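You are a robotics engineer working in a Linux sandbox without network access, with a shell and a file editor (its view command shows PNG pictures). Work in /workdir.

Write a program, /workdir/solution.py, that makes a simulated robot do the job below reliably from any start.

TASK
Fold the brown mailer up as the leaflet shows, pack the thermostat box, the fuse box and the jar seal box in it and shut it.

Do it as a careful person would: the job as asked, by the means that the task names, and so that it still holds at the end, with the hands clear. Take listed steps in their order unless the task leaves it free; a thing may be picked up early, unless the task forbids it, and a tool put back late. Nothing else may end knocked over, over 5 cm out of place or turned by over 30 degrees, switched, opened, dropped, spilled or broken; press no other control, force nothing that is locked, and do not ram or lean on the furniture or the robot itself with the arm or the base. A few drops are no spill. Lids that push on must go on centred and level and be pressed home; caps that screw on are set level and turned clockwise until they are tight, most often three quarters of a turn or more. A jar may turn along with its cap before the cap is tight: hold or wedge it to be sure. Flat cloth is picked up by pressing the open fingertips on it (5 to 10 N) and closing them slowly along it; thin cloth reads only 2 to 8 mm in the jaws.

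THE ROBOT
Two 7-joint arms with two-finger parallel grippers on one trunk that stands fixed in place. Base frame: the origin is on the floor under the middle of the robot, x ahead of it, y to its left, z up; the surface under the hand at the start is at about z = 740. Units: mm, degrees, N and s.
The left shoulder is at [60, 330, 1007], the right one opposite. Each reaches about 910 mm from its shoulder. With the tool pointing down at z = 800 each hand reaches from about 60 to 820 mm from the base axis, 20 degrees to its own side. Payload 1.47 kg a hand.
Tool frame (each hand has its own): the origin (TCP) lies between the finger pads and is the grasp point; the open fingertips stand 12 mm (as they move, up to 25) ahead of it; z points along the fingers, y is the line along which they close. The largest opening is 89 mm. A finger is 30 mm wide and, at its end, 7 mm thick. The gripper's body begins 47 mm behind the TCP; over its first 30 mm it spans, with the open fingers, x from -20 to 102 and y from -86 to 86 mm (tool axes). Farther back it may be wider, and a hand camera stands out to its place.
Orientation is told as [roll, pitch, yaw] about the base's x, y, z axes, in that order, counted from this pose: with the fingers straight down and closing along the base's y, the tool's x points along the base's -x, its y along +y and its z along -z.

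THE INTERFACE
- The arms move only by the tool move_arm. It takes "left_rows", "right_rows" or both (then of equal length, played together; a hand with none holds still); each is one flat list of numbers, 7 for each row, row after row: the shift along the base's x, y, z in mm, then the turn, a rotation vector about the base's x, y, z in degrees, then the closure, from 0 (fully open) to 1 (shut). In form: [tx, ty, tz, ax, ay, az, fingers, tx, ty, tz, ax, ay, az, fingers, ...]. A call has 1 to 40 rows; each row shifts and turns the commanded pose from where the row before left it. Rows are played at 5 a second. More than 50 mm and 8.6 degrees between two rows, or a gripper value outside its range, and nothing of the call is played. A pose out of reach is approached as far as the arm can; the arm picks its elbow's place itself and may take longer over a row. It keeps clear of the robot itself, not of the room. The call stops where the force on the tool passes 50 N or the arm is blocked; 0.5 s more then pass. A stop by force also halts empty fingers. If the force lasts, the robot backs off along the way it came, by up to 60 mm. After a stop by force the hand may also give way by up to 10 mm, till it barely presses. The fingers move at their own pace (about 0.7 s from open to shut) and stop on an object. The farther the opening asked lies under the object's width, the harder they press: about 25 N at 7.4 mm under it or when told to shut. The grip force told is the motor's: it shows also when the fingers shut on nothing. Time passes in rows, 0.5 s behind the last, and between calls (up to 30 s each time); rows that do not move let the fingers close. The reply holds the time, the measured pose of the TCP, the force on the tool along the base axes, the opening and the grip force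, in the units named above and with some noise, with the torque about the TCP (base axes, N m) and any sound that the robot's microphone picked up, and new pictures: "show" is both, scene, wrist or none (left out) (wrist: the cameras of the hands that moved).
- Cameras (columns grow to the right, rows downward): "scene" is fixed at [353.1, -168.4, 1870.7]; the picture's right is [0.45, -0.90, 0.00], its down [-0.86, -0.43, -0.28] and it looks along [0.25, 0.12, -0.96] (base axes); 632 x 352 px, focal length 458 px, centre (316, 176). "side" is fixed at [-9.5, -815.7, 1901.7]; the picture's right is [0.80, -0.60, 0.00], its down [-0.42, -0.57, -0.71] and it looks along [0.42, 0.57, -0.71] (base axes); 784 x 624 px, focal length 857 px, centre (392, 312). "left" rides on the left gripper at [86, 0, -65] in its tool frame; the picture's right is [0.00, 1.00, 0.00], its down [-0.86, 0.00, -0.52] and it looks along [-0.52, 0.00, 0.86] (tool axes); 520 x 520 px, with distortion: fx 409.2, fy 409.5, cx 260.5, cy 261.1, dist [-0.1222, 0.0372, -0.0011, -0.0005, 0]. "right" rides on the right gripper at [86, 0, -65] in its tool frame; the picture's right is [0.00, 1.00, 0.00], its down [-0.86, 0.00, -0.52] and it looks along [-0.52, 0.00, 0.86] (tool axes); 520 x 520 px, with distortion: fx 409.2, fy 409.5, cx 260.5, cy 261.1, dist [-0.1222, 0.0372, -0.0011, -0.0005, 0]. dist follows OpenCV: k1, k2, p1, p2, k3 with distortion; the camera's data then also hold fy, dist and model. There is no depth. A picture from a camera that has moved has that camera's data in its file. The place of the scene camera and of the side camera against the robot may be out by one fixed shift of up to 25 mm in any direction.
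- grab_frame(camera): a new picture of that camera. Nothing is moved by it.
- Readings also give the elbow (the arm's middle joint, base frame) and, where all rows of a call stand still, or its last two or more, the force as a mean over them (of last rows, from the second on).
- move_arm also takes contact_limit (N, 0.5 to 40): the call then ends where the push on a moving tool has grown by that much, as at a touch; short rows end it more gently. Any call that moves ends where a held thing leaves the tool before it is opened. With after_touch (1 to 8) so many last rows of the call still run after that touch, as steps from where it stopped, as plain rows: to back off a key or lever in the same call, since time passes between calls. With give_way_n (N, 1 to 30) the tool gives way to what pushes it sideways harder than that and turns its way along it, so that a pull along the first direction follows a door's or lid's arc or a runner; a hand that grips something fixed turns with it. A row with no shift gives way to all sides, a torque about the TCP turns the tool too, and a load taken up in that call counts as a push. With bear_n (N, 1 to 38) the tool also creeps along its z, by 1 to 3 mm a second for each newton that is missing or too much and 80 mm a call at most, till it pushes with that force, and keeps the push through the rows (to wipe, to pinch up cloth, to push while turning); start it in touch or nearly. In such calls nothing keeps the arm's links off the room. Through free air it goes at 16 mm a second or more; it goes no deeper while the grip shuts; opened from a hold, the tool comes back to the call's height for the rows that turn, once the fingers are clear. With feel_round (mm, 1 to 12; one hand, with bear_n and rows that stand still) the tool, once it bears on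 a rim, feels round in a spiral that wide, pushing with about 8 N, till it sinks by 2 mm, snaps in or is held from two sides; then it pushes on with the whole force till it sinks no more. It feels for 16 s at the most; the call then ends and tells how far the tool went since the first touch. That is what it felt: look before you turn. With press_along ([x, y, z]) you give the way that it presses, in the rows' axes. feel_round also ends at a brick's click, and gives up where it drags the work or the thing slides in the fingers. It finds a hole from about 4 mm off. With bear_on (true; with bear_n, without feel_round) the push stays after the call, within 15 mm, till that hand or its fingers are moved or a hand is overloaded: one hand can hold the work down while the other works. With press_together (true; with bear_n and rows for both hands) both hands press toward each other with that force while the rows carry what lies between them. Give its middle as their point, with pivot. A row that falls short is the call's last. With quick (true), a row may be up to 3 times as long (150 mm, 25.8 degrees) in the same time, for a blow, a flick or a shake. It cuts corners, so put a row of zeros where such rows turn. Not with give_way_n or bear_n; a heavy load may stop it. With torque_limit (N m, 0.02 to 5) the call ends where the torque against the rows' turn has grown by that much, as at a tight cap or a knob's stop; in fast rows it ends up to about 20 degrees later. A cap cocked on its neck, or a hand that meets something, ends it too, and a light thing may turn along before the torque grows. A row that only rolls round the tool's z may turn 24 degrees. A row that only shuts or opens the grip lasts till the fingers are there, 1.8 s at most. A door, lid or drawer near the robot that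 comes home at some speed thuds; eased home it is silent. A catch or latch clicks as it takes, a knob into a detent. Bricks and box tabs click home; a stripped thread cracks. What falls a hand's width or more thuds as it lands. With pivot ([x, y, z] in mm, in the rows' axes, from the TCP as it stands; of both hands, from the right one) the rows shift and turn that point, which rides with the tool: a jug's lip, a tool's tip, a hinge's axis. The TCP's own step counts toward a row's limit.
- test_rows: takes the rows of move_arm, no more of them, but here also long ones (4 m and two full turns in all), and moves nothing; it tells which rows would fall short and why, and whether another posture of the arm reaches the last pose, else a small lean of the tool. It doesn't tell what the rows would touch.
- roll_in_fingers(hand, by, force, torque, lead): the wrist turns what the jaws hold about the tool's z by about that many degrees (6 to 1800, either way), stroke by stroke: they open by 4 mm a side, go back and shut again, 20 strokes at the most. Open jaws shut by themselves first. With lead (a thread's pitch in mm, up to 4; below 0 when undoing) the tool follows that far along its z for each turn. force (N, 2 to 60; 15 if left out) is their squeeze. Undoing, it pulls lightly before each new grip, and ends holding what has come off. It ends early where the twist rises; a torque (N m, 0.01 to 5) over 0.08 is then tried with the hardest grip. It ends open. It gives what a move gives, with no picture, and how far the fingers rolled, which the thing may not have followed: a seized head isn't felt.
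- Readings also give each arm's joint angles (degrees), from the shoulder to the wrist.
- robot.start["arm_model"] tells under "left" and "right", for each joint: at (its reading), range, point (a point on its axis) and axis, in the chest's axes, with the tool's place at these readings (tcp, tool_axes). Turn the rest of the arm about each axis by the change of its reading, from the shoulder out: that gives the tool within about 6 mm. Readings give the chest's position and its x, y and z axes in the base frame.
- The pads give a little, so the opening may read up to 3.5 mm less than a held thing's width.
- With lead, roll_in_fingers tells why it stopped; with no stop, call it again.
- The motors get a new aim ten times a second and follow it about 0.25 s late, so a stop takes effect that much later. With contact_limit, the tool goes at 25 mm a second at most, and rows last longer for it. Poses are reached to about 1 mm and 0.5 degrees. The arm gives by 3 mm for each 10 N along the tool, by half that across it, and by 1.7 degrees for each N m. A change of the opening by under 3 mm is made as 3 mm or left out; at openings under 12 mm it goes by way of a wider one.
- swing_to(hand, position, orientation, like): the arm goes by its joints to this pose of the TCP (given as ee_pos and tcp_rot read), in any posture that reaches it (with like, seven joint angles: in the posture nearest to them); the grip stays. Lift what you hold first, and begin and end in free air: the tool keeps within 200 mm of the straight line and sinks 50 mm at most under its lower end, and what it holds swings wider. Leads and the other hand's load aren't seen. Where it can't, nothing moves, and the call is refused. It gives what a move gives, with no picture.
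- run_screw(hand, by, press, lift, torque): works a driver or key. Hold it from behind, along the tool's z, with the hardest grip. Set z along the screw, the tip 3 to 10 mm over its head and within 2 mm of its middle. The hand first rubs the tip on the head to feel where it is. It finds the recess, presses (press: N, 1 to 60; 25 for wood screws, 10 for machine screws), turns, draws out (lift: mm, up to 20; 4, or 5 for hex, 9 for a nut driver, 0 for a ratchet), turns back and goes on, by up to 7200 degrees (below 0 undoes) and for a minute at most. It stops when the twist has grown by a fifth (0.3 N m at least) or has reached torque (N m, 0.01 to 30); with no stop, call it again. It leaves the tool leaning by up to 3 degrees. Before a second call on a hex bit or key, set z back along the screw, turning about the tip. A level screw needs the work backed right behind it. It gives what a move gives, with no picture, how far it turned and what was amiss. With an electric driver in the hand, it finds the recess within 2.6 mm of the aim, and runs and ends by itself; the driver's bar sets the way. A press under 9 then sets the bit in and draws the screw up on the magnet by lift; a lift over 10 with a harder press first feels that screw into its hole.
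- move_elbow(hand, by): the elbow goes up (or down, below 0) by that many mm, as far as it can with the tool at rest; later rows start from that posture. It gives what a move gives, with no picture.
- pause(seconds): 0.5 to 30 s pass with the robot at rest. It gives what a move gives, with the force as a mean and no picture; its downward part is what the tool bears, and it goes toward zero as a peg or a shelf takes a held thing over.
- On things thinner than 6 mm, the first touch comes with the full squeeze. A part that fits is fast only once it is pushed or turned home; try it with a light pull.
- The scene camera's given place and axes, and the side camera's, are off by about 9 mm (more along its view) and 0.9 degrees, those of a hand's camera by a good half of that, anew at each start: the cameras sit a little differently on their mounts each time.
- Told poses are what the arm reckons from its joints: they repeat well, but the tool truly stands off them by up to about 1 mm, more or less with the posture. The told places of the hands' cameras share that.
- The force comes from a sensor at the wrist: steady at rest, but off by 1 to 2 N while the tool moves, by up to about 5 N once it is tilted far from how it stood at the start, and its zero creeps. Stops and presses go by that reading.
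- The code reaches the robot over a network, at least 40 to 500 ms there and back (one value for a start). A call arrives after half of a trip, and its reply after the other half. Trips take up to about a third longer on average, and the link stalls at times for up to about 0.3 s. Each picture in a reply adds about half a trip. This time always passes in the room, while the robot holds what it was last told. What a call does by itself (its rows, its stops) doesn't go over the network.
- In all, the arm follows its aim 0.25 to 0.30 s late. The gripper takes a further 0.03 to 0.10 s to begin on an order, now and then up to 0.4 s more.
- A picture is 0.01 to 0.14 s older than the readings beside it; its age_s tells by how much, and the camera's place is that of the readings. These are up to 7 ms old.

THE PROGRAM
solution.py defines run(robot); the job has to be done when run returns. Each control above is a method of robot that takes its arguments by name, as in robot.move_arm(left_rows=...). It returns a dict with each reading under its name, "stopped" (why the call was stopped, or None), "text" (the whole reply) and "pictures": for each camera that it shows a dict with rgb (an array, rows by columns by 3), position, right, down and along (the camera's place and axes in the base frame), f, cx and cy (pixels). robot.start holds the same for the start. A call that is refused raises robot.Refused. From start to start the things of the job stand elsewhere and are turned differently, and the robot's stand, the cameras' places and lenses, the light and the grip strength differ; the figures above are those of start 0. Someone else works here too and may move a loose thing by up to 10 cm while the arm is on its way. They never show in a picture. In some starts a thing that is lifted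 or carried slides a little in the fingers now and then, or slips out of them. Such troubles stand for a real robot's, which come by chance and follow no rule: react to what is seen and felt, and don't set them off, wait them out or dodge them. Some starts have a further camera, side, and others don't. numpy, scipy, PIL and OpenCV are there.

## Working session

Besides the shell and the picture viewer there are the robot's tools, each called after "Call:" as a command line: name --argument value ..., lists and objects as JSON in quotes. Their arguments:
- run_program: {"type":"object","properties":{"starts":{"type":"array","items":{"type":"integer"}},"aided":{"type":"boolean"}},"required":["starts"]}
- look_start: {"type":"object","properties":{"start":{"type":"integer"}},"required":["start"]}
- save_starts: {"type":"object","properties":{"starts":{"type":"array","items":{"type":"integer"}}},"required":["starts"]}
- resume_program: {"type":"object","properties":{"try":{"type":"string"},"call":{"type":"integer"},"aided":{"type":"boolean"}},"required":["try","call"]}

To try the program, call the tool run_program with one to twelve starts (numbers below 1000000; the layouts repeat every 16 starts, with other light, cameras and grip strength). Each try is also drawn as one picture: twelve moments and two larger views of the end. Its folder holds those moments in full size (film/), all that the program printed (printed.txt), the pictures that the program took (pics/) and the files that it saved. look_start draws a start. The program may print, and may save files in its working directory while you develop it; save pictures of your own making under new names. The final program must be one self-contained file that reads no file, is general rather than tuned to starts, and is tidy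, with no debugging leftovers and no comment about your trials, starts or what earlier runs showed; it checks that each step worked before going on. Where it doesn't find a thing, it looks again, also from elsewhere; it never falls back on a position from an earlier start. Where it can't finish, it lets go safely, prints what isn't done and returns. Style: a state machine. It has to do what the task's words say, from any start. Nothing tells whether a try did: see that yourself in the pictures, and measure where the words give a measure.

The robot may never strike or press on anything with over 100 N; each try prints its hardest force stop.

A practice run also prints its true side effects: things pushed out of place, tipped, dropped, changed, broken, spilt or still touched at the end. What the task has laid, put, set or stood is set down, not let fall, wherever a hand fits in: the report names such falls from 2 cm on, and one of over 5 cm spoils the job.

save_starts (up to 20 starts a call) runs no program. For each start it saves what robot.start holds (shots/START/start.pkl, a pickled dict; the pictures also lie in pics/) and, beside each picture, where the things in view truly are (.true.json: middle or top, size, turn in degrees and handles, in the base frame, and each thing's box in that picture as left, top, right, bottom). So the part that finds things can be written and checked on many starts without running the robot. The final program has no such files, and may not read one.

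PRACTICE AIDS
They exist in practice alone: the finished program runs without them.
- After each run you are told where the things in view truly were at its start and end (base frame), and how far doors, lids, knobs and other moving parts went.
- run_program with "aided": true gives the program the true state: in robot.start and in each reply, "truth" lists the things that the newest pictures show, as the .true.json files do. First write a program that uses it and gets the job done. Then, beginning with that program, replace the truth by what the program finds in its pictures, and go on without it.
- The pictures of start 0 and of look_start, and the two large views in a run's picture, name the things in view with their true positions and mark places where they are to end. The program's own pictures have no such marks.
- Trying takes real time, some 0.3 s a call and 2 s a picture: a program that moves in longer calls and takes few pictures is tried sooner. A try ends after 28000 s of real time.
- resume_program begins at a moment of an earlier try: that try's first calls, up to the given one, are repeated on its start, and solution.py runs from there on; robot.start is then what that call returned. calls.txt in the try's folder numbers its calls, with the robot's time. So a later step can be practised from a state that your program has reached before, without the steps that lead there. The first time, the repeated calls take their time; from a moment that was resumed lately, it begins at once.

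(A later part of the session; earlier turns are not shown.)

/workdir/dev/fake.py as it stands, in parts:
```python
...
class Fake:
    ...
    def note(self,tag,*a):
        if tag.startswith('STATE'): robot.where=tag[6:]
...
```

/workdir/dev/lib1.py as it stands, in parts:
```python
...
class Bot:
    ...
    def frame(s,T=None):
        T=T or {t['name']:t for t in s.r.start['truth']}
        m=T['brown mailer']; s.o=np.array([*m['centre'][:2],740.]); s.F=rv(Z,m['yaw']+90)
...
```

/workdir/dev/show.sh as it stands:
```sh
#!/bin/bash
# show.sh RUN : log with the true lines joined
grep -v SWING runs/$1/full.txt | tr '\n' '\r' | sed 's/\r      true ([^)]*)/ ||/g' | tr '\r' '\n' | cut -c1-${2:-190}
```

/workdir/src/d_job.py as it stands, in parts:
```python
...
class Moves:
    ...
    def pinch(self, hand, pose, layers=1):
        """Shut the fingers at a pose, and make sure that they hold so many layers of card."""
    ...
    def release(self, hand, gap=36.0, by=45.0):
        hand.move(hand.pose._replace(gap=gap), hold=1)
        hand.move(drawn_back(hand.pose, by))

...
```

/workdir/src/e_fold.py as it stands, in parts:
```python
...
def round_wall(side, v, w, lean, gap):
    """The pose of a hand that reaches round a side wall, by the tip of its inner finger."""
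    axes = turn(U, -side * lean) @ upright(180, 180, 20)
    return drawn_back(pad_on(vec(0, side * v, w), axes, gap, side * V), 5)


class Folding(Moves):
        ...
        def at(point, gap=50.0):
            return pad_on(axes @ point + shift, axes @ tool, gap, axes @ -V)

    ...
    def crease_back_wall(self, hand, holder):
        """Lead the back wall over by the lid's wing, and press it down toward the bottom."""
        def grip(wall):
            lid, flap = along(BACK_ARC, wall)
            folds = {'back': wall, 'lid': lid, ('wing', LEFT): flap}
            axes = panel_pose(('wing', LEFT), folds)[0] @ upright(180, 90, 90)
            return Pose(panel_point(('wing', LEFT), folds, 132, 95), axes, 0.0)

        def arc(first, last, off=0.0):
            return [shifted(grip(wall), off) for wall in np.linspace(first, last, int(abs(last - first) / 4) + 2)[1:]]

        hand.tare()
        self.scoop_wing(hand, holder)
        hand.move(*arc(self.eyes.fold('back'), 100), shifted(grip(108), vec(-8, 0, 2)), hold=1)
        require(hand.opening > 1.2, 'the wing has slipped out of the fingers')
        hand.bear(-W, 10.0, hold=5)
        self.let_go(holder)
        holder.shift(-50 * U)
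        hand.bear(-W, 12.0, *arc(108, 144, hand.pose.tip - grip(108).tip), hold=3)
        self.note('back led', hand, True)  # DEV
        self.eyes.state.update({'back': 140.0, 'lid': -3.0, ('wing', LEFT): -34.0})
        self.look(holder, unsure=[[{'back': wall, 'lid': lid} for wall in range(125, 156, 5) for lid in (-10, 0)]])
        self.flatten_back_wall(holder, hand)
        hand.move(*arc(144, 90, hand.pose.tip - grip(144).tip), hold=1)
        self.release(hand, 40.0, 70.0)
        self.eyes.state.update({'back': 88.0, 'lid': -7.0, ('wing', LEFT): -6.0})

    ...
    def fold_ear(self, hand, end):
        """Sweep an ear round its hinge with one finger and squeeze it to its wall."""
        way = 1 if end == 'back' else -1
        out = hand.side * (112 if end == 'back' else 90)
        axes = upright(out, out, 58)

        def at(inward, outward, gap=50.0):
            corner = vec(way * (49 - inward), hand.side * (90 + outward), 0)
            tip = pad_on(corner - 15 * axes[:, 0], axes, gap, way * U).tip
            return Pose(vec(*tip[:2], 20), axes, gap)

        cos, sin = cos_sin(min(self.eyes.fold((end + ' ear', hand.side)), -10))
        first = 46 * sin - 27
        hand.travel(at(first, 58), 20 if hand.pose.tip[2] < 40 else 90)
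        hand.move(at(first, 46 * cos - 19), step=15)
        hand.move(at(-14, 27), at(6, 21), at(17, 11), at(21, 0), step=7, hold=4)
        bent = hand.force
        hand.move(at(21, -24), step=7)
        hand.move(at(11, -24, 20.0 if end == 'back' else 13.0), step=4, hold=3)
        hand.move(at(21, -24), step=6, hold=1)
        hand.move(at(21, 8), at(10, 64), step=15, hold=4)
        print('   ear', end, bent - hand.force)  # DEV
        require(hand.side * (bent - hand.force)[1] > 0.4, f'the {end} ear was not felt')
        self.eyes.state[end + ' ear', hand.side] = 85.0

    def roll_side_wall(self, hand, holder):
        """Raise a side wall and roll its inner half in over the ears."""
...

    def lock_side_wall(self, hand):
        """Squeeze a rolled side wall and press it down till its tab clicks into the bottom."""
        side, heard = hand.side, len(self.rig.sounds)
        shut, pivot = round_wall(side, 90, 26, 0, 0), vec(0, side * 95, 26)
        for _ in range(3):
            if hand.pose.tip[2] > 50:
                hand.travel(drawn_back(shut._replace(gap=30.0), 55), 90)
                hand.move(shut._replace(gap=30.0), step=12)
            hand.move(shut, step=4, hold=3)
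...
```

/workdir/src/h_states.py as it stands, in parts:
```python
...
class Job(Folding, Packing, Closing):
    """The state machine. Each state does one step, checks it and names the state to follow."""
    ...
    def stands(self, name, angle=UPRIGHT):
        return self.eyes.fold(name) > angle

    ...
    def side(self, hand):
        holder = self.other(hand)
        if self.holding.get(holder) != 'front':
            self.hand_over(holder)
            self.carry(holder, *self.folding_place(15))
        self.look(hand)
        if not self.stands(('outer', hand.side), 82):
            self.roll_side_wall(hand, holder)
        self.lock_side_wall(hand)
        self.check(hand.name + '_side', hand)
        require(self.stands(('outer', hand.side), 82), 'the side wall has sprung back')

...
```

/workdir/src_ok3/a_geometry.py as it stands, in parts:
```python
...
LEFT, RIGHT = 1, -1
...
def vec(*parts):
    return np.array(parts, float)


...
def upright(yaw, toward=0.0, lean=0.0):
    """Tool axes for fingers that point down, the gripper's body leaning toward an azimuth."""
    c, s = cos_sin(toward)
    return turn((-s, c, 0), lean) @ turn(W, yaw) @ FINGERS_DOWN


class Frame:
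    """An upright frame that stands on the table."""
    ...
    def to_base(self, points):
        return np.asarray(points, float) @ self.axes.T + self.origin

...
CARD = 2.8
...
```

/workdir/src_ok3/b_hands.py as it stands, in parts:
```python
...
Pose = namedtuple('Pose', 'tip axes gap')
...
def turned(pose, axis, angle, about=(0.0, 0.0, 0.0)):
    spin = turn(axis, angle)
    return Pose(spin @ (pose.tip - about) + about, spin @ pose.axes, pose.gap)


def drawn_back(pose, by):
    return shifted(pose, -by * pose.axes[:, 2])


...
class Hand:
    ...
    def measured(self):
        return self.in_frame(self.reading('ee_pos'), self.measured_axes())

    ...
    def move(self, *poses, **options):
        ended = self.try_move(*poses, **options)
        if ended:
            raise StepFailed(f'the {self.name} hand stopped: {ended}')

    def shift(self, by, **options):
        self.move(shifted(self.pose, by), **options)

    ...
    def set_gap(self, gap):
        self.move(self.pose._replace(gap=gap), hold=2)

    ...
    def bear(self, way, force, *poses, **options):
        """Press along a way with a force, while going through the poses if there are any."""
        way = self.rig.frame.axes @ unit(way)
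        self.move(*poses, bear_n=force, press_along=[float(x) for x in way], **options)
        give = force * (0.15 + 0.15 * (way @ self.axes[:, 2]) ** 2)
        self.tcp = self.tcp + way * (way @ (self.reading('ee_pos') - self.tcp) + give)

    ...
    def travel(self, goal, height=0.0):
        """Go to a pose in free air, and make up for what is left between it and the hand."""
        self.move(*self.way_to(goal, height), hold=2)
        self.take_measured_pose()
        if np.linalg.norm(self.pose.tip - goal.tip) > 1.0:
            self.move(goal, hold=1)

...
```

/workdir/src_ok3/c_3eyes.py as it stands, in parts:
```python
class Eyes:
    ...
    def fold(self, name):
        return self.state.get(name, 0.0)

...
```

```bash
cd /workdir && sed -n '/def crease_back_wall/,/def fold_ear/p' /tmp/e_fold_twohand.py | tail -n +11; dev/show.sh 064_start2 | cut -c1-200 | head -30; dev/show.sh 065_start2 | cut -c1-200 | head -30; ls runs | tail -12
```

```text
        hand.tare()
        self.scoop_wing(hand, holder)
        hand.move(*arc(self.eyes.fold('back'), 100), shifted(grip(108), vec(-8, 0, 2)), hold=1)
        require(hand.opening > 1.2, 'the wing has slipped out of the fingers')
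        hand.bear(-W, 10.0, hold=5)
        self.let_go(holder)
        holder.shift(-50 * U)
        hand.move(*arc(112, 148, vec(-8, 0, -4)), hold=2)
        self.note('back led', hand, True)  # DEV
        self.eyes.state.update({'back': 140.0, 'lid': -3.0, ('wing', LEFT): -34.0})
        self.look(holder, unsure=[[{'back': wall, 'lid': lid} for wall in range(130, 156, 5) for lid in (-10, 0)]])
        self.flatten_back_wall(holder, hand)
        hand.move(*arc(152, 90, (hand.measured.tip - grip(152).tip) * (U + V)), hold=1)
        self.release(hand, 40.0, 70.0)
        self.eyes.state.update({'back': 88.0, 'lid': -7.0, ('wing', LEFT): -6.0})

    def flatten_back_wall(self, hand, leader):
        """Press the back wall on down with shut fingertips, while the leading hand follows."""
        axes = upright(-95, -95, 32)
        corner = -15 * axes[:, 0] - FINGER_END * U
        top = panel_point('back', self.eyes.state, 101, -40, -CARD / 2)
        hand.travel(Pose(top - corner + 10 * W, axes, 0.0), 150)
        hand.tare()
        require(hand.touch(-20 * W, 3.0, step=2.5), 'the back wall is not under the fingers')
        for _ in range(16):
            before = hand.measured.tip
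            u, _, w = before + corner
            missing = 162 - azimuth((u - 49, w - CARD))
            self.note(f'back {162 - missing:.0f}', hand, True)  # DEV
            print('        left', leader.force, leader.opening, leader.measured.tip)  # DEV
            if missing < 1 or np.linalg.norm(hand.force) > 40:
                break
            hand.shift(vec(-0.3, 0, -0.95) * np.clip(missing, 4, 8), step=2.0, hold=1)
            leader.shift(1.4 * (hand.measured.tip - before), step=2.0)
        hand.lift_off(vec(30, 0, 70))
        hand.shift(vec(0, -200, 40))

    def fold_ear(self, hand, end):
STATE back_wall t=160 #65 
    see p1 sl [560.7 204.5  19.8] err [-1.3  1.5 -0.2] 0.97 
pinch t=189 #78 l [131.5  89.8  10.1] F [-1.1 -3.3 -0.2] gap 3.2 
back led t=208 #85 l [-20.1  92.5  53.1] F [-1.7  1.  11.3] gap 3.2  || B=138 F=84 eLB=-4 eLF=-15 wL=-35
    see p4 sr [538.1 206.5  15.8] err [ 0.1  2.5 -0.2] 0.89 F=94/84 B=142 LID=-8/-3 eLF=-7/-15 eLB=0/-6
back 138 t=225 #92 r [ 17.1 -26.9  46.1] F [0.8 0.6 0.9] gap 0.0  || B=138 F=84 eLB=-6 eLF=-15 eRB=-6 wL=-35
        left [0.2 0.3 3.1] 2.9 [-5.9 82.7 52.9]
back 140 t=228 #95 r [ 16.  -27.2  45. ] F [1.  0.1 3.7] gap 0.0  || B=139 F=84 LID=-3 eLB=-6 eLF=-15 eRB=-6 wL=-35
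        left [-2.1  0.7  5.6] 3.2 [-6.9 82.9 51.8]
back 141 t=232 #98 r [ 15.3 -27.2  43.8] F [ 1.1 -0.3  6.5] gap 0.0  || B=140 F=84 LID=-4 eLB=-7 eLF=-15 eRB=-7 wL=-35
        left [-1.   0.1  3.4] 3.2 [-7.3 82.9 51.3]
back 144 t=235 #101 r [ 14.6 -27.1  41.8] F [ 1.3 -0.3  7.8] gap 0.0  || B=141 F=84 LID=-6 eLB=-10 eLF=-15 eRB=-10 wL=-35
        left [-2.3  1.1  4.7] 3.2 [-8.3 82.9 50.3]
back 145 t=239 #104 r [ 14.  -26.7  40.5] F [ 1.4 -0.6 10.3] gap 0.0  || B=143 F=84 LID=-7 eLB=-14 eLF=-15 eRB=-14 wL=-35
        left [-3.6  1.2  3.7] 2.9 [-9.1 82.8 49.1]
back 147 t=242 #107 r [ 13.4 -26.8  39.3] F [ 2.6 -0.1 11.7] gap 0.0  || B=144 F=84 LID=-8 eLB=-18 eLF=-15 eRB=-18 wL=-35
        left [-3.1  1.2  3.4] 2.9 [-9.8 82.7 47.7]
back 149 t=246 #110 r [ 12.6 -26.8  37.7] F [ 3.  -0.5 13.5] gap 0.0  || B=146 F=84 LID=-10 eLB=-22 eLF=-15 eRB=-22 wL=-35
        left [-4.6  1.8  3.1] 2.9 [-10.7  83.   46.3]
back 150 t=250 #113 r [ 12.4 -26.9  36.4] F [ 2.7 -1.2 16.3] gap 0.0  || B=148 F=84 LID=-12 eLB=-27 eLF=-15 eRB=-27 wL=-35
        left [-3.8  1.4  0.9] 3.2 [-11.1  82.8  45. ]
back 151 t=253 #116 r [ 12.  -26.4  35.4] F [ 2.8 -1.5 19.2] gap 0.0  || B=149 F=84 LID=-13 eLB=-30 eLF=-15 eRB=-30 wL=-35
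        left [-5.5  2.1  2.1] 3.2 [-11.4  83.   43.9]
back 153 t=257 #119 r [ 11.3 -26.3  33.9] F [ 2.9 -1.8 20.8] gap 0.0  || B=151 F=84 LID=-15 eLB=-39 eLF=-15 eRB=-39 wL=-35
        left [-4.8  1.9 -0.9] 3.2 [-11.9  82.9  42. ]
back 155 t=260 #122 r [ 10.5 -26.5  31.9] F [ 3.1 -1.7 23.3] gap 0.0  || B=154 F=84 LID=-18 eLB=-49 eLF=-15 eRB=-49 wL=-35
        left [-3.9  1.  -4.4] 3.2 [-12.4  83.4  39.7]
back 156 t=264 #125 r [ 11.  -25.5  31.2] F [ 3.4 -2.  27.1] gap 0.0  || B=154 F=84 LID=-19 eLB=-59 eLF=-15 eRB=-57 wL=-34
        left [-2.1  1.3 -7.8] 3.2 [-10.7  84.2  39.2]
    see p18 slr [571.7 203.5  37. ] err [-1.3  2.5  0. ] 0.83 B=82 eRF=-2/-15 eLB=0/-32 wL=-13
STATE back_wall t=160 #65 
    see p1 sl [560.7 204.5  19.8] err [-1.3  1.5 -0.2] 0.97 
pinch t=188 #77 l [131.3  89.6  11.1] F [-1.1 -2.3  0.1] gap 3.2 
back led t=210 #84 l [-19.8  92.8  54.8] F [-1.5  2.3  8.4] gap 4.3  || B=132 F=84 LID=2 eLB=-3 eLF=-15 wL=-25
    see p4 sr [510.6 199.3   1.9] err [-0.4  2.3 -0.1] 0.93 B=138/132 LID=-6/2 eLF=-10/-15 wL=-33/-25
back 132 t=226 #91 r [ 20.2 -27.5  50.6] F [0.6 0.4 0. ] gap 0.0  || B=132 F=84 eLF=-15 wL=-24
        left [-0.3  0.4  2.5] 4.3 [ 2.8 85.6 54.6]
back 137 t=230 #94 r [ 18.7 -26.8  46.3] F [1.6 0.2 3.4] gap 0.0  || B=136 F=84 eLF=-15 wL=-24
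        left [-3.8  0.1  4.8] 4.3 [ 2.1 85.8 51.6]
back 139 t=234 #97 r [ 18.8 -26.5  43.8] F [ 2.4 -0.1  8.5] gap 0.0  || B=137 F=84 LID=-4 eLB=-3 eLF=-15 eRB=-3 wL=-24
        left [-5.8  1.4  9.1] 4.3 [ 1.3 85.9 50.9]
back 141 t=238 #100 r [ 19.2 -26.2  41.4] F [ 3.9 -1.  13.5] gap 0.0  || B=139 F=84 LID=-6 eLB=-8 eLF=-15 eRB=-6 wL=-24
        left [-8.8  2.1 14.3] 4.0 [ 1.3 85.6 49.4]
back 144 t=242 #103 r [ 19.  -25.9  38.6] F [ 3.6 -1.8 18.3] gap 0.0  || B=142 F=84 LID=-9 eLB=-14 eLF=-15 eRB=-12 wL=-24
        left [-11.    3.1  16.7] 4.0 [ 0.2 85.7 47.8]
back 146 t=246 #106 r [ 18.6 -25.5  35.9] F [ 4.  -2.6 24.5] gap 0.0  || B=144 F=84 LID=-12 eLB=-21 eLF=-15 eRB=-19 wL=-24
        left [-11.8   1.8  17.1] 4.0 [-0.6 85.8 45.3]
back 148 t=250 #109 r [ 18.4 -25.1  34.5] F [ 3.7 -3.7 31.1] gap 0.0  || B=146 F=84 LID=-14 eLB=-25 eLF=-15 eRB=-24 wL=-24
        left [-14.3   2.5  19.9] 4.0 [-1.3 85.9 43.9]
back wall: the right hand stopped: stopped in row 5 (right hand): the arm was blocked; the commanded pose is now the measured one
The mailer is folded, packed and shut.
060_start2
060_start3
060_start4
060_start5
060_start6
061_start4
062_start4
063_start2
064_start2
065_start2
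066_start4
067_start2
```

```bash
cd /workdir && for r in 059_start0 059_start13 060_start1 060_start2 060_start3 060_start4 060_start5 060_start6 066_start4; do echo == $r; dev/show.sh $r | grep -E "^back " | cut -c1-150 | tail -4; done
```

```text
== 059_start0
back 156 t=318 #133 l [-26.8  93.   38.8] F [ 8.1  2.1 24.7] gap 4.2 
back 155 t=320 #134 l [-29.7  92.3  38.1] F [ 8.3  1.4 30.3] gap 4.2 
back 154 t=322 #135 l [-30.6  92.4  36.7] F [12.1  1.2 34.6] gap 4.9 
back pressed t=322 #135 l [-30.6  92.4  36.7] F [12.1  1.2 34.6] gap 4.9  || B=164 F=76 LID=-22 eLB=-79 eLF=-17 wL=-35
== 059_start13
back 161 t=218 #93 l [-33.8  93.   36.2] F [ 6.4  3.1 23.5] gap 3.2 
back 159 t=220 #94 l [-39.   90.8  35.8] F [ 4.1  0.3 28.4] gap 3.2 
back 157 t=222 #95 l [-39.4  91.   35.1] F [ 7.7 -0.2 33.3] gap 3.6 
back pressed t=222 #95 l [-39.4  91.   35.1] F [ 7.7 -0.2 33.3] gap 3.6  || B=161 F=82 LID=-20 eLB=-79 eLF=-11 wL=-37
== 060_start1
back 155 t=211 #89 l [-26.5  91.3  42.8] F [ 5.2 -0.2 16. ] gap 3.6 
back 157 t=213 #90 l [-29.8  91.2  40.2] F [ 6.7 -1.9 16.4] gap 4.0 
back 163 t=215 #91 l [-34.5  91.1  35.7] F [ 5.1 -1.1 13.1] gap 4.0 
back pressed t=215 #91 l [-34.5  91.1  35.7] F [ 5.1 -1.1 13.1] gap 4.0  || B=157 F=83 LID=-14 eLB=-59 eLF=-13 wL=-40
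== 060_start2
back 157 t=350 #138 l [-38.3  90.5  38.8] F [ 5.2 -0.4 23.5] gap 6.1 
back 155 t=352 #139 l [-39.   90.7  37.9] F [ 9.2 -2.2 27.1] gap 6.1 
back 154 t=354 #140 l [-40.2  91.1  37. ] F [11.8 -0.5 33.6] gap 6.1 
back pressed t=354 #140 l [-40.2  91.1  37. ] F [11.8 -0.5 33.6] gap 6.1  || B=151 F=84 LID=-7 eLB=-39 eLF=-15 eRF=-15 wL=-33
== 060_start3
back 156 t=202 #85 l [-26.1  93.1  42.9] F [ 4.1 -0.  15.2] gap 3.6 
back 158 t=204 #86 l [-28.5  93.2  40.4] F [ 6.1 -0.1 16.4] gap 4.0 
back 162 t=206 #87 l [-32.9  93.2  36.4] F [ 5.2  0.5 16.5] gap 4.8 
back pressed t=206 #87 l [-32.9  93.2  36.4] F [ 5.2  0.5 16.5] gap 4.8  || B=153 F=83 LID=-8 eLB=-52 eLF=-12 wL=-39
== 060_start4
back 158 t=202 #100 l [-27.6  93.   42.5] F [ 2.2  5.6 16.4] gap 5.1 
back 160 t=204 #101 l [-29.8  93.1  39.4] F [ 4.8  2.9 15.4] gap 6.1 
back 163 t=206 #102 l [-37.2  90.8  36.6] F [ 0.8  1.  16.4] gap 6.5 
back pressed t=206 #102 l [-37.2  90.8  36.6] F [ 0.8  1.  16.4] gap 6.5  || B=152 F=82 LID=-7 eLB=-40 eLF=-15 wL=-34
== 060_start5
back 160 t=215 #99 l [-31.5  91.5  37.2] F [ 6.  -1.4 18.9] gap 3.2 
back 159 t=217 #100 l [-33.2  91.6  36.6] F [ 8.3 -0.6 23.1] gap 3.2 
back 157 t=219 #101 l [-35.9  91.5  35.9] F [ 8.5  0.6 30.9] gap 3.2 
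back pressed t=219 #101 l [-35.9  91.5  35.9] F [ 8.5  0.6 30.9] gap 3.2  || B=164 F=78 LID=-22 eLB=-79 eLF=-16 wL=-38
== 060_start6
back 158 t=214 #101 l [-34.6  92.3  36.9] F [ 8.3  0.7 25. ] gap 3.5 
back 157 t=216 #102 l [-36.3  92.3  35.6] F [11.3 -0.6 29.8] gap 3.5 
back 157 t=218 #103 l [-38.7  92.   34.2] F [10.8  0.3 34. ] gap 4.3 
back pressed t=218 #103 l [-38.7  92.   34.2] F [10.8  0.3 34. ] gap 4.3  || B=158 F=83 LID=-15 eLB=-62 eLF=-15 wL=-36
== 066_start4
```

```bash
cd /workdir && cp src/e_fold.py /tmp/e_fold_067.py && python3 - <<'E'
import re
s=open('src/e_fold.py').read()
a=s.index("        hand.bear(-W, 12.0, *arc(108, 144")
b=s.index("    def fold_ear")
s=s[:a]+'''        hand.move(*arc(112, 152, vec(-8, 0, -6)), hold=2)
        for _ in range(10):
            self.note('back', hand)  # DEV
            if hand.measured.tip[2] < 29 or np.linalg.norm(hand.force) > 33:
                break
            hand.shift(vec(-2, 0, -4), step=1.5, hold=2)
        self.note('back pressed', hand, True)  # DEV
        slid = (hand.measured.tip - grip(160).tip) * (U + V)
        hand.move(*arc(152, 90, slid), hold=1)
        self.release(hand, 40.0, 70.0)
        self.rig.frame = Frame(*self.rig.frame.to_base(slid), self.rig.frame.heading)
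        self.eyes.state.update({'back': 88.0, 'lid': -7.0, ('wing', LEFT): -6.0, ('back ear', LEFT): -30.0})

'''+s[b:]
old=s[s.index("        hand.move(at(21, -24), step=7)\n"):s.index("        hand.move(at(21, 8), at(10, 64)")]
new='''        # The other finger backs the wall, which would else lose some of its fold.
        hand.move(at(21, -8), at(21, -8, 27.0), at(21, -24, 27.0), step=7)
        hand.move(at(16, -24, 20.0) if end == 'back' else at(9, -24, 13.0), step=4, hold=3)
        hand.move(at(21, -24, 27.0), at(21, -8, 27.0), step=6)
'''
s=s.replace(old,new)
open('src/e_fold.py','w').write(s)
E
cat dev/exp.py; cat build.sh; sed -n '/def fold_ear/,/def roll_side/p' src/e_fold.py
```

```text
_s=Job.back_wall
def f(s):
    try: _s(s)
    except StepFailed as e: print('back wall:',e)
    return 'done'
Job.back_wall=f
#!/bin/bash
# usage: [EXP=file] build.sh [final | RUN STATE [nth]]   -> solution.py
cd /workdir
if [ "$1" = final ]; then cat src/[a-h]_*.py | grep -v '# DEV' > solution.py
else cat src/[a-h]_*.py dev/harness.py $EXP > solution.py
python3 - "$@" >> solution.py <<'PY'
import sys,pickle,glob
if len(sys.argv)<3: print('RESUME=None')
else:
    d=glob.glob(f'/workdir/runs/{sys.argv[1]}*')[0]; f=glob.glob(d+'/**/log.pkl',recursive=True)[0]
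    e=[e for e in pickle.load(open(f,'rb')) if e[0]=='state' and e[1]==sys.argv[2]][int(sys.argv[3]) if len(sys.argv)>3 else 0]
    print('RESUME=',repr(pickle.dumps(e))); print('resume',d,'after move',e[2],file=sys.stderr)
PY
fi
python3 -c "import ast;ast.parse(open('/workdir/solution.py').read())"
    def fold_ear(self, hand, end):
        """Sweep an ear round its hinge with one finger and squeeze it to its wall."""
        way = 1 if end == 'back' else -1
        out = hand.side * (112 if end == 'back' else 90)
        axes = upright(out, out, 58)

        def at(inward, outward, gap=50.0):
            corner = vec(way * (49 - inward), hand.side * (90 + outward), 0)
            tip = pad_on(corner - 15 * axes[:, 0], axes, gap, way * U).tip
            return Pose(vec(*tip[:2], 20), axes, gap)

        cos, sin = cos_sin(min(self.eyes.fold((end + ' ear', hand.side)), -10))
        first = 46 * sin - 27
        hand.travel(at(first, 58), 20 if hand.pose.tip[2] < 40 else 90)
        hand.move(at(first, 46 * cos - 19), step=15)
        hand.move(at(-14, 27), at(6, 21), at(17, 11), at(21, 0), step=7, hold=4)
        bent = hand.force
        # The other finger backs the wall, which would else lose some of its fold.
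        hand.move(at(21, -8), at(21, -8, 27.0), at(21, -24, 27.0), step=7)
        hand.move(at(16, -24, 20.0) if end == 'back' else at(9, -24, 13.0), step=4, hold=3)
        hand.move(at(21, -24, 27.0), at(21, -8, 27.0), step=6)
        hand.move(at(21, 8), at(10, 64), step=15, hold=4)
        print('   ear', end, bent - hand.force)  # DEV
        require(hand.side * (bent - hand.force)[1] > 0.4, f'the {end} ear was not felt')
        self.eyes.state[end + ' ear', hand.side] = 85.0

    def roll_side_wall(self, hand, holder):
```

```bash
cd /workdir && python3 - <<'E'
s=open('src/e_fold.py').read()
a=s.index("        # The other finger backs the wall")
b=s.index("        hand.move(at(21, 8), at(10, 64)")
s=s[:a]+'''        self.note('ear 0', hand, True)  # DEV
        hand.move(at(21, -12), step=7)
        self.note('ear 12', hand, True)  # DEV
        hand.move(at(21, -24), step=7)
        self.note('ear 24', hand, True)  # DEV
        hand.move(at(11, -24, 20.0 if end == 'back' else 13.0), step=4, hold=3)
        self.note('ear squeezed', hand, True)  # DEV
        hand.move(at(21, -24), step=6, hold=1)
        self.note('ear opened', hand, True)  # DEV
'''+s[b:]
s=s.replace("        hand.move(at(-14, 27), at(6, 21), at(17, 11), at(21, 0), step=7, hold=4)\n","        self.note('ear start', hand, True)  # DEV\n        hand.move(at(-14, 27), at(6, 21), at(17, 11), at(21, 0), step=7, hold=4)\n")
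s=s.replace("        print('   ear', end, bent - hand.force)  # DEV\n","        print('   ear', end, bent - hand.force)  # DEV\n        self.note('ear left', hand, True)  # DEV\n")
open('src/e_fold.py','w').write(s)
E
cat > dev/exp.py <<'E'
_s=Job.right_ears
def f(s):
    try: _s(s)
    except StepFailed as e: print('exp:',e)
    return 'done'
Job.right_ears=f
E
EXP=dev/exp.py ./build.sh 060_start4 right_ears
```

```text
resume /workdir/runs/060_start4 after move 112
```

Call:
resume_program --try "060_start4" --call 112 --aided true

```text
start 4: the program ran to its end; ended at 276 s after 43 calls; force stops 0; side effects: parcel front is still touched; picture: runs/068_start4/film.png
truly, at the start (base frame, mm): brown mailer middle [573.0, 161.0, 741.0], turned -99.0 degrees; thermostat box middle [598.0, -121.0, 758.0], turned 101.0 degrees; brown mailer inside top [577.0, 160.0, 743.0], turned -99.0 degrees; fuse box middle [677.0, -105.0, 758.0], turned 101.0 degrees; jar seal box middle [755.0, -89.0, 758.0], turned 101.0 degrees; brown mailer right inner wall middle [543.0, -23.0, 741.0], turned to -0.0 degrees (shut 90.0, open 0.0); brown mailer right wall top middle [548.0, 8.0, 741.0], turned to -0.0 degrees (shut 90.0, open 0.0); brown mailer right front ear middle [480.0, 63.0, 741.0], turned to -0.0 degrees (shut 90.0, open 0.0); brown mailer right outer wall middle [553.0, 40.0, 741.0], turned to -0.0 degrees (shut 90.0, open 0.0); brown mailer front wall middle [496.0, 173.0, 741.0], turned to 0.0 degrees (shut 90.0, open 0.0); brown mailer left front ear middle [515.0, 282.0, 741.0], turned to -0.0 degrees (shut 90.0, open 0.0); spares order board middle [682.0, -104.0, 745.0], turned 101.0 degrees; brown mailer right back ear middle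 [631.0, 39.0, 741.0], turned to 0.0 degrees (shut 90.0, open 0.0); brown mailer left outer wall middle [592.0, 282.0, 741.0], turned to -0.0 degrees (shut 90.0, open 0.0); brown mailer left wall top middle [597.0, 314.0, 741.0], turned to -0.0 degrees (shut 90.0, open 0.0); brown mailer left inner wall middle [602.0, 345.0, 741.0], turned to -0.0 degrees (shut 90.0, open 0.0)
truly, at the end (base frame, mm): brown mailer middle [555.0, 205.0, 742.0], turned -75.0 degrees; thermostat box middle [598.0, -121.0, 758.0], turned 101.0 degrees; brown mailer inside top [559.0, 206.0, 743.0], turned -75.0 degrees; fuse box middle [677.0, -105.0, 758.0], turned 101.0 degrees; jar seal box middle [755.0, -89.0, 758.0], turned 101.0 degrees; brown mailer front wall middle [507.0, 192.0, 771.0], turned to 88.5 degrees (shut 90.0, open 0.0); brown mailer left front ear middle [473.0, 297.0, 769.0], turned to -14.8 degrees (shut 90.0, open 0.0); brown mailer left outer wall middle [524.0, 323.0, 742.0], turned to 0.6 degrees (shut 90.0, open 0.0); brown mailer back wall middle [608.0, 219.0, 770.0], turned to 78.8 degrees (shut 90.0, open 0.0); brown mailer left back ear middle [585.0, 327.0, 767.0], turned to -15.8 degrees (shut 90.0, open 0.0); brown mailer lid middle [622.0, 223.0, 845.0], turned to 1.3 degrees (shut 90.0, open 0.0); brown mailer right front ear middle [552.0, 108.0, 770.0], turned to 83.6 degrees (shut 90.0, open 0.0); brown mailer left wall top middle [515.0, 354.0, 742.0], turned to 1.1 degrees (shut 90.0, open 0.0); brown mailer left lid wing middle [598.0, 323.0, 844.0], turned to -9.0 degrees (shut 90.0, open 0.0); brown mailer right back ear middle [612.0, 123.0, 773.0], turned to 79.5 degrees (shut 90.0, open 0.0); brown mailer left inner wall middle [507.0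, 385.0, 744.0], turned to 1.2 degrees (shut 90.0, open 0.0)
truly, parts that move: brown mailer right inner wall turns from 90 (shut) to 0 (open) degrees: -0 at the start, -0 to 0.1 on the way, 0.1 at the end; brown mailer right wall top turns from 90 (shut) to 0 (open) degrees: -0 at the start, -0 to 0.3 on the way, 0.3 at the end; brown mailer right front ear turns from 90 (shut) to 0 (open) degrees: -0 at the start, -14.9 to 156.3 on the way, 83.6 at the end; brown mailer right outer wall turns from 90 (shut) to 0 (open) degrees: -0 at the start, -0.2 to 0.2 on the way, 0.1 at the end; brown mailer front wall turns from 90 (shut) to 0 (open) degrees: 0 at the start, 0 to 90.5 on the way, 88.5 at the end; brown mailer left front ear turns from 90 (shut) to 0 (open) degrees: -0 at the start, -14.9 to -0 on the way, -14.8 at the end; brown mailer right back ear turns from 90 (shut) to 0 (open) degrees: 0 at the start, -15.8 to 152.8 on the way, 79.5 at the end; brown mailer left outer wall turns from 90 (shut) to 0 (open) degrees: -0 at the start, -0 to 0.7 on the way, 0.6 at the end
The mailer is folded, packed and shut.
```

```bash
cd /workdir && dev/show.sh 068_start4 | cut -c1-200 | head -12; dev/show.sh 060_start4 | grep -E "STATE|see" | cut -c1-170 | sed -n 8,30p
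```

```text
STATE right_ears t=225 #112 
    see p1 sl [546.6 202.3  28.9] err [-0.4  0.3 -0.1] 0.93 
pinch t=237 #118 l [-52.4  29.8  30.9] F [ 0.4 -0.3  0. ] gap 2.9 
    see p3 sr [555.  205.8  14.9] err [-1.   0.8 -0.1] 0.94 eRB=-16
ear start t=245 #124 r [ 108.8 -132.1   20.7] F [0.2 0.1 0.4] gap 50.4  || B=81 F=89 eLB=-16 eLF=-15 eRB=-11
ear 0 t=249 #126 r [  48.4 -107.7   20.1] F [ 0.7 -1.5  0. ] gap 50.7  || B=92 F=90 eLF=-15 eRB=85 eRF=-15
ear 12 t=250 #128 r [ 47.9 -95.2  20.4] F [ 0.2 -1.2  0.6] gap 50.7  || B=90 F=88 eLF=-15 eRB=119 eRF=-15
ear 24 t=251 #130 r [ 47.7 -82.9  20.2] F [-0.5 -0.8  0.5] gap 50.7  || B=86 F=88 eLF=-15 eRB=135 eRF=-15
ear squeezed t=253 #132 r [ 45.4 -80.   19.9] F [ 1.  -2.6  0.2] gap 18.8  || B=88 F=89 eLF=-15 eRB=153 eRF=-15
ear opened t=254 #134 r [ 48.5 -83.6  20.5] F [-0.7  0.3  0.6] gap 50.0  || B=80 F=88 eLF=-15 eRB=133 eRF=-15
   ear back [ 0.8 -2.2 -0.3]
ear left t=257 #136 r [  59.3 -171.1   20.2] F [-0.   0.6  0.3] gap 50.0  || B=79 F=88 eLB=-16 eLF=-15 eRB=80 eRF=-15
    see p17 slr [507.5 198.3  11.2] err [-0.5  1.3  0.2] 0.92 
    see p20 sl [507.5 198.3  11.1] err [-0.5  1.3  0.1] 0.92 
    see p22 sr [509.6 198.3  11.5] err [-0.4  1.3 -0.5] 0.96 F=83
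    see p24 sr [510.5 198.3  11.3] err [ 0.5  1.3 -0.7] 0.99 
STATE back_wall t=158 #80 
    see p26 sl [556.9 204.3  19.4] err [-0.1  1.3 -0.6] 0.96 
    see p29 slr [546.3 202.6  28.8] err [-0.7  0.6 -0.2] 0.91 B=82 wL=-9
STATE right_ears t=224 #112 
    see p32 sl [546.6 202.5  28.9] err [-0.4  0.5 -0.1] 0.93 
    see p34 sr [554.6 205.6  15.1] err [-0.4  0.6  0.1] 0.90 
STATE left_ears t=272 #136 
    see p36 sr [554.4 205.4  14.8] err [-0.6  1.4 -0.2] 0.96 eRB=85/81
    see p38 sl [554.9 204.1  14.4] err [ 0.9  1.1 -0.6] 0.93 eRB=85/81
STATE left_side t=328 #164 
    see p40 sl [554.9 204.3  14.5] err [-0.1  1.3 -0.5] 0.96 eRB=85/81 eLB=85/80
STATE left_side t=409 #204 
    see p42 slr [552.9 220.2  14.5] err [-0.1  1.2 -0.5] 0.93 eLF=85/72 eLB=84/80 LO=37 LT=58/33 LI=40/66
    see p45 sr [552.3 221.4  14.4] err [-0.7  2.4 -0.6] 0.94 eLF=85/72 eRB=85/81
    see p47 sl [555.9 203.3  14.9] err [ 0.9  1.3 -0.1] 0.93 eRB=85/81 eLB=84/80 LI=40/66
STATE left_side t=513 #253 
    see p49 slr [546.6 229.6   8.4] err [ 0.6  1.6 -0.6] 0.91 eLF=85/71 eLB=84/72 LO=35 LT=60/33 LI=42/69
    see p52 sr [546.1 231.    8.2] err [ 0.1  3.  -0.8] 0.95 eLF=85/71 eRB=85/81
    see p54 sl [556.  202.7  14.4] err [ 1.   0.7 -0.6] 0.88 eRB=85/81 eLB=84/72 LI=42/69
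```

```bash
cd /workdir && cat dev/show.sh; cat dev/joints.py; sed -n 1,60p dev/harness.py
```

```text
#!/bin/bash
# show.sh RUN : log with the true lines joined
grep -v SWING runs/$1/full.txt | tr '\n' '\r' | sed 's/\r      true ([^)]*)/ ||/g' | tr '\r' '\n' | cut -c1-${2:-190}
import sys,pickle,glob,numpy as np
np.set_printoptions(precision=0,suppress=True,linewidth=200)
log=pickle.load(open(glob.glob(f'/workdir/runs/{sys.argv[1]}*/log.pkl')[0],'rb')); last={}
for e in log:
    if e[0]=='state': print('--',e[1],end=' ')
    if e[0]=='move' and e[2][0] in sys.argv[2]:
        q=np.array(e[3])
        if e[2] not in last or np.abs(q-last[e[2]])[:3].max()>float(sys.argv[3]): print(f'#{e[1]}',e[2][0],q.astype(int).tolist(),'el',np.array(e[4]).astype(int).tolist(),'tcp',np.array(e[5]).astype(int).tolist()); last[e[2]]=q


# ================================================================= DEV ONLY
import pickle
VERBOSE=False
np.set_printoptions(precision=1, suppress=True, linewidth=220)
SHORT={'front wall':'F','back wall':'B','right front ear':'eRF','left front ear':'eLF','right back ear':'eRB','left back ear':'eLB','right outer wall':'RO','right wall top':'RT','right inner wall':'RI','left outer wall':'LO','left wall top':'LT','left inner wall':'LI','lid':'LID','tuck flap':'TK','right lid wing':'wR','left lid wing':'wL'}
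KEY={'TK':'tuck','F':'front','B':'back','LID':'lid','eRF':('front ear',-1),'eLF':('front ear',1),'eRB':('back ear',-1),'eLB':('back ear',1),'RO':('outer',-1),'RT':('top',-1),'RI':('inner',-1),'LO':('outer',1),'LT':('top',1),'LI':('inner',1),'wR':('wing',-1),'wL':('wing',1)}
class Spy:
    def __init__(s,robot): s.r=robot; s.T={}; s.fresh={}; s.calls=0; s.pics=0; s.log=[]; s.take(robot.start)
    def __getattr__(s,k): return getattr(s.r,k)
    def take(s,r):
        for t in r.get('truth') or []: s.T[t['name']]=s.fresh[t['name']]=t
    def grab_frame(s,camera):
        r=s.r.grab_frame(camera=camera); s.take(r); s.pics+=1; s.calls+=1; return r
    def swing_to(s,**k):
        s.calls+=1; r=s.r.swing_to(**k); h=k['hand']; print('    SWING',h,f"t={r['time_s']:.0f}",np.array(k['like']),'->',np.array(r[h+'_joint angles']),np.array(r[h+'_ee_pos'])-k['position'],r['stopped'])
        s.log.append(('move',s.calls,h,r[h+'_joint angles'],r[h+'_elbow'],r[h+'_ee_pos'],0)); return r
    def test_rows(s,**k):
        s.calls+=1; return s.r.test_rows(**k)
    def move_arm(s,**k):
        s.fresh={}; s.calls+=1; r=s.r.move_arm(**k)
        s.log+=[('move',s.calls,n,r[n+'_joint angles'],r[n+'_elbow'],r[n+'_ee_pos'],len(k[n+'_rows'])//7) for n in('left','right') if n+'_rows' in k]
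        if 'out of reach' in r['text']:
            h=[n for n in('left','right') if n+'_rows' in k][0]
            print(f'    REACH #{s.calls}',*[l[:260] for l in r['text'].split('\n') if 'reach' in l],np.array(r[h+'_ee_pos']),np.array(r[h+'_joint angles']))
        return r
    def folds(s): return {SHORT[n[13:]]:t['now'] for n,t in s.fresh.items() if n[13:] in SHORT and 'now' in t}
def _note(self,tag,hand=None,show=False):
    r=self.rig.reply; snd=self.rig.sounds[self.heard:]; self.heard=len(self.rig.sounds); spy=self.rig.robot
    if tag.startswith('STATE'): spy.log.append(('state',tag[6:],spy.calls,dict(self.eyes.state),dict(self.eyes.table),self.eyes.edge,self.eyes.board and tuple(self.eyes.board),{h.name:w for h,w in self.holding.items()},set(self.packed))); dump(spy)
    print(f"{tag} t={r['time_s']:.0f} #{spy.calls}",*([hand.name[0],hand.measured.tip,'F',hand.force,'gap',hand.opening] if hand else []),snd or '')
    if show and spy.T:
        spy.grab_frame('scene'); m=spy.fresh.get('brown mailer')
        print('      true',m and (m['centre'],m['yaw']+90),' '.join(f'{k}={v:.0f}' for k,v in sorted(spy.folds().items()) if abs(v)>2))
Moves.note=_note; Moves.heard=0
def dump(spy): pickle.dump(spy.log,open('log.pkl','wb'))
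_view,_follow,_spot,_refine,_calibrate=Eyes.view,Eyes.follow,Eyes.spot,Eyes.refine,Eyes.calibrate
def view(self,camera):
    v=_view(self,camera); v.index=self.rig.robot.pics; self.rig.robot.log.append(('view',v.index,camera,np.packbits(v.hidden))); return v
def report(self,tag):
    spy=self.rig.robot; s=self.state; m=spy.fresh.get('brown mailer'); tf=spy.folds()
    place=np.array([s['x'],s['y'],s['heading']])
    err='' if not m else np.array([s['x']-m['centre'][0],s['y']-m['centre'][1],wrap(s['heading']-m['yaw']-90)])
    fo=' '.join(f"{k}={s.get(n,0):.0f}"+(f"/{tf[k]:.0f}" if k in tf and abs(tf[k]-s.get(n,0))>3.5 else '') for k,n in KEY.items() if (k in tf and abs(tf[k]-s.get(n,0))>3.5) or (n in self.asked))
    print('   ',tag,place,'err',err,f'{self.share:.2f}',fo)
def follow(self,sights,unsure=()):
    f=self.rig.frame; spy=self.rig.robot; self.asked={n for g in unsure for n in g[0]}
    spy.log.append(('follow',[v.index for v,_ in sights],{**self.state,'x':f.origin[0],'y':f.origin[1],'heading':f.heading},unsure,dict(spy.fresh),dict(self.table)))
    ok=_follow(self,sights,unsure); report(self,f"{'see' if ok else 'LOST'} p{sights[0][0].index} "+''.join(v.camera[0] for v,_ in sights)); return ok
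def calibrate(self,views):
    _calibrate(self,views); self.share=0; self.asked={}; report(self,'calib'); print('    edge',round(self.edge,1),self.board and np.array([*self.board.middle[:2],*self.board[1:]]))
def item(f):
    def g(self,name,*a):
        b=f(self,name,*a); t=self.rig.robot.fresh.get(name)
        self.rig.robot.log.append((f.__name__,name,a[-1].index,dict(a[0]) if len(a)>1 else dict(self.state),t,dict(self.table)))
        print('   ',f.__name__,name,f'p{a[-1].index}',b and np.array([b[k] for k in('x','y','z','heading')]),f'{self.share:.2f}',b and t and np.array([b['x']-t['centre'][0],b['y']-t['centre'][1],wrap(b['heading']-t['yaw'],180)])); return b
    return g
Eyes.view,Eyes.follow,Eyes.spot,Eyes.refine,Eyes.calibrate=view,follow,item(_spot),item(_refine),calibrate
def run(robot):
```

```bash
cd /workdir && python3 - <<'E'
s=open('src/e_fold.py').read()
a=s.index("        self.note('ear 0'")
b=s.index("        hand.move(at(21, 8), at(10, 64)")
s=s[:a]+'''        hand.move(at(21, -24), step=7)
        hand.move(at(11, -24, 20.0 if end == 'back' else 13.0), step=4, hold=3)
        hand.move(at(21, -24), step=6, hold=1)
'''+s[b:]
s=s.replace("        self.note('ear start', hand, True)  # DEV\n","").replace("        self.note('ear left', hand, True)  # DEV\n","")
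s=s.replace('''    def lock_side_wall(self, hand):''','''    def brace_back_wall(self, hand, roller):
        """Set the back wall upright by its ear: leaning, it lifts its other ear against the rolled wall."""
        def grip(fold, gap=0.0):
            upright_grip = Pose(vec(20, hand.side * 91, 30), upright(180, 180, 35), gap)
            return turned(upright_grip, V, 90 - fold, vec(49, 0, CARD / 2))

        fold = min(self.eyes.fold('back'), 88)
        roller.move(round_wall(roller.side, 90, 26, 0, 0), step=4, hold=3)
        self.release(hand)
        del self.holding[hand]
        hand.travel(drawn_back(grip(fold, 44.0), 65), 90)
        hand.move(grip(fold, 44.0), step=12)
        self.pinch(hand, grip(fold))
        self.holding[hand] = 'ear'
        self.note('ear held', roller, True)  # DEV
        roller.set_gap(22.0)
        hand.move(grip(92), step=2.0, hold=1)
        self.note('braced', hand, True)  # DEV

    def lock_side_wall(self, hand):''')
open('src/e_fold.py','w').write(s)
s=open('src/h_states.py').read()
s=s.replace('''            self.roll_side_wall(hand, holder)
''','''            self.roll_side_wall(hand, holder)
            if not self.stands(('outer', holder.side)):
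                self.brace_back_wall(holder, hand)
''')
open('src/h_states.py','w').write(s)
E
sed -i 's/right_ears/left_side/g' dev/exp.py; EXP=dev/exp.py ./build.sh 061_start4 left_side
```

```text
resume /workdir/runs/061_start4 after move 190
```

Call:
resume_program --try "061_start4" --call 190 --aided true

```text
start 4: the program ran to its end; ended at 404 s after 45 calls; force stops 0; side effects: parcel front is still touched; parcel left front ear is still touched; parcel right back ear is still touched; parcel left inner is still touched; picture: runs/069_start4/film.png
truly, at the start (base frame, mm): brown mailer middle [573.0, 161.0, 741.0], turned -99.0 degrees; thermostat box middle [598.0, -121.0, 758.0], turned 101.0 degrees; brown mailer inside top [577.0, 160.0, 743.0], turned -99.0 degrees; fuse box middle [677.0, -105.0, 758.0], turned 101.0 degrees; jar seal box middle [755.0, -89.0, 758.0], turned 101.0 degrees; brown mailer right inner wall middle [543.0, -23.0, 741.0], turned to -0.0 degrees (shut 90.0, open 0.0); brown mailer right wall top middle [548.0, 8.0, 741.0], turned to -0.0 degrees (shut 90.0, open 0.0); brown mailer right front ear middle [480.0, 63.0, 741.0], turned to -0.0 degrees (shut 90.0, open 0.0); brown mailer right outer wall middle [553.0, 40.0, 741.0], turned to -0.0 degrees (shut 90.0, open 0.0); brown mailer front wall middle [496.0, 173.0, 741.0], turned to 0.0 degrees (shut 90.0, open 0.0); brown mailer left front ear middle [515.0, 282.0, 741.0], turned to -0.0 degrees (shut 90.0, open 0.0); spares order board middle [682.0, -104.0, 745.0], turned 101.0 degrees; brown mailer right back ear middle [631.0, 39.0, 741.0], turned to 0.0 degrees (shut 90.0, open 0.0); brown mailer left outer wall middle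 [592.0, 282.0, 741.0], turned to -0.0 degrees (shut 90.0, open 0.0); brown mailer left wall top middle [597.0, 314.0, 741.0], turned to -0.0 degrees (shut 90.0, open 0.0); brown mailer left inner wall middle [602.0, 345.0, 741.0], turned to -0.0 degrees (shut 90.0, open 0.0)
truly, at the end (base frame, mm): brown mailer middle [569.0, 212.0, 743.0], turned -85.0 degrees; thermostat box middle [598.0, -121.0, 758.0], turned 101.0 degrees; brown mailer inside top [573.0, 213.0, 744.0], turned -85.0 degrees; fuse box middle [677.0, -105.0, 758.0], turned 101.0 degrees; jar seal box middle [755.0, -89.0, 758.0], turned 101.0 degrees; brown mailer left front ear middle [531.0, 296.0, 772.0], turned to 99.5 degrees (shut 90.0, open 0.0); brown mailer right back ear middle [604.0, 121.0, 770.0], turned to 80.4 degrees (shut 90.0, open 0.0); brown mailer right front ear middle [545.0, 115.0, 772.0], turned to 75.7 degrees (shut 90.0, open 0.0); brown mailer left inner wall middle [560.0, 314.0, 798.0], turned to 82.1 degrees (shut 90.0, open 0.0); brown mailer right outer wall middle [579.0, 90.0, 743.0], turned to 0.7 degrees (shut 90.0, open 0.0); brown mailer left outer wall middle [560.0, 324.0, 765.0], turned to 50.6 degrees (shut 90.0, open 0.0); brown mailer left wall top middle [558.0, 342.0, 791.0], turned to 38.7 degrees (shut 90.0, open 0.0); brown mailer left back ear middle [589.0, 305.0, 770.0], turned to 86.6 degrees (shut 90.0, open 0.0); brown mailer right lid wing middle [623.0, 113.0, 849.0], turned to 1.3 degrees (shut 90.0, open 0.0); brown mailer right wall top middle [582.0, 58.0, 743.0], turned to 1.1 degrees (shut 90.0, open 0.0); brown mailer front wall middle [516.0, 208.0, 770.0], turned to 83.4 degrees (shut 90.0, open 0.0)
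truly, parts that move: brown mailer right inner wall turns from 90 (shut) to 0 (open) degrees: -0 at the start, -0 to 0.5 on the way, 0.5 at the end; brown mailer right wall top turns from 90 (shut) to 0 (open) degrees: -0 at the start, -0 to 1.1 on the way, 1.1 at the end; brown mailer right front ear turns from 90 (shut) to 0 (open) degrees: -0 at the start, -0 to 83.7 on the way, 75.7 at the end; brown mailer right outer wall turns from 90 (shut) to 0 (open) degrees: -0 at the start, -0 to 8.4 on the way, 0.7 at the end; brown mailer front wall turns from 90 (shut) to 0 (open) degrees: 0 at the start, 0 to 89.2 on the way, 83.4 at the end; brown mailer left front ear turns from 90 (shut) to 0 (open) degrees: -0 at the start, -0 to 111.8 on the way, 99.5 at the end; brown mailer right back ear turns from 90 (shut) to 0 (open) degrees: 0 at the start, 0 to 90 on the way, 80.4 at the end; brown mailer left outer wall turns from 90 (shut) to 0 (open) degrees: -0 at the start, -0 to 90.5 on the way, 50.6 at the end
exp: the inner wall does not lie against the outer one
The mailer is folded, packed and shut.
```

```bash
cd /workdir && dev/show.sh 069_start4 230| head -20
```

```text
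STATE left_side t=336 #190 
    see p1 sl [555.4 204.5  14.5] err [ 0.4  1.5 -0.5] 0.96 eLB=85/79
pinch t=371 #204 r [ 26.6 -90.5  35.2] F [ 0.2  0.5 -0.1] gap 2.9 
ear held t=371 #204 l [-0.8 89.3 29.7] F [ 0.2 -0.6 -0.1] gap 9.1  || LI=116 LO=90 LT=64 eLB=90 eLF=90 eRB=90 eRF=83 wL=-9
braced t=375 #207 r [ 19.1 -91.5  31.2] F [0.2 0.9 2.8] gap 3.2  || F=84 LI=108 LO=89 LT=54 eLB=89 eLF=89 eRB=85 eRF=82
rolled t=380 #211 l [-1.1 89.8 34.7] F [-2.2  3.7  6.7] gap 11.6  || LI=120 LO=90 LT=60 eLB=90 eLF=90 eRB=85 eRF=83 wL=-10
released t=384 #215 l [-2.9 87.4 75.3] F [ 0.1 -0.5  0.3] gap 0.0  || LI=77 LO=46 LT=38 eLB=86 eLF=82 eRB=85 eRF=81 wL=-10
touched t=386 #218 l [-3.1 86.8 69.2] F [0.1 0.2 0.4] gap 0.0  || LI=82 LO=45 LT=39 eLB=86 eLF=82 eRB=84 eRF=81 wL=-10
pressed t=388 #220 l [-1.3 83.7 67.4] F [-5.1 -2.  15.6] gap 0.0  || LI=85 LO=48 LT=36 eLB=86 eLF=92 eRB=84 eRF=80 wL=-10
lifted t=389 #222 l [ -2.8  87.  101. ] F [ 0.   0.1 -0.3] gap 0.0  || B=90 LI=71 LT=36 eLF=82 eRB=83 eRF=80 wL=-10
rolled t=398 #228 l [-0.7 91.1 33.6] F [-1.   3.4  9.1] gap 34.4  || F=84 LI=81 LO=53 LT=40 eLB=87 eLF=109 eRB=80 eRF=76
rolled t=401 #231 l [-1.  90.  32.5] F [-1.8  1.8  6.9] gap 35.1  || F=84 LI=82 LO=52 LT=39 eLB=87 eLF=105 eRB=80 eRF=76
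rolled t=404 #234 l [-1.7 89.9 31.8] F [-1.   0.8  3.8] gap 35.9  || F=83 LI=82 LO=51 LT=39 eLB=87 eLF=100 eRB=80 eRF=76
exp: the inner wall does not lie against the outer one
The mailer is folded, packed and shut.
```

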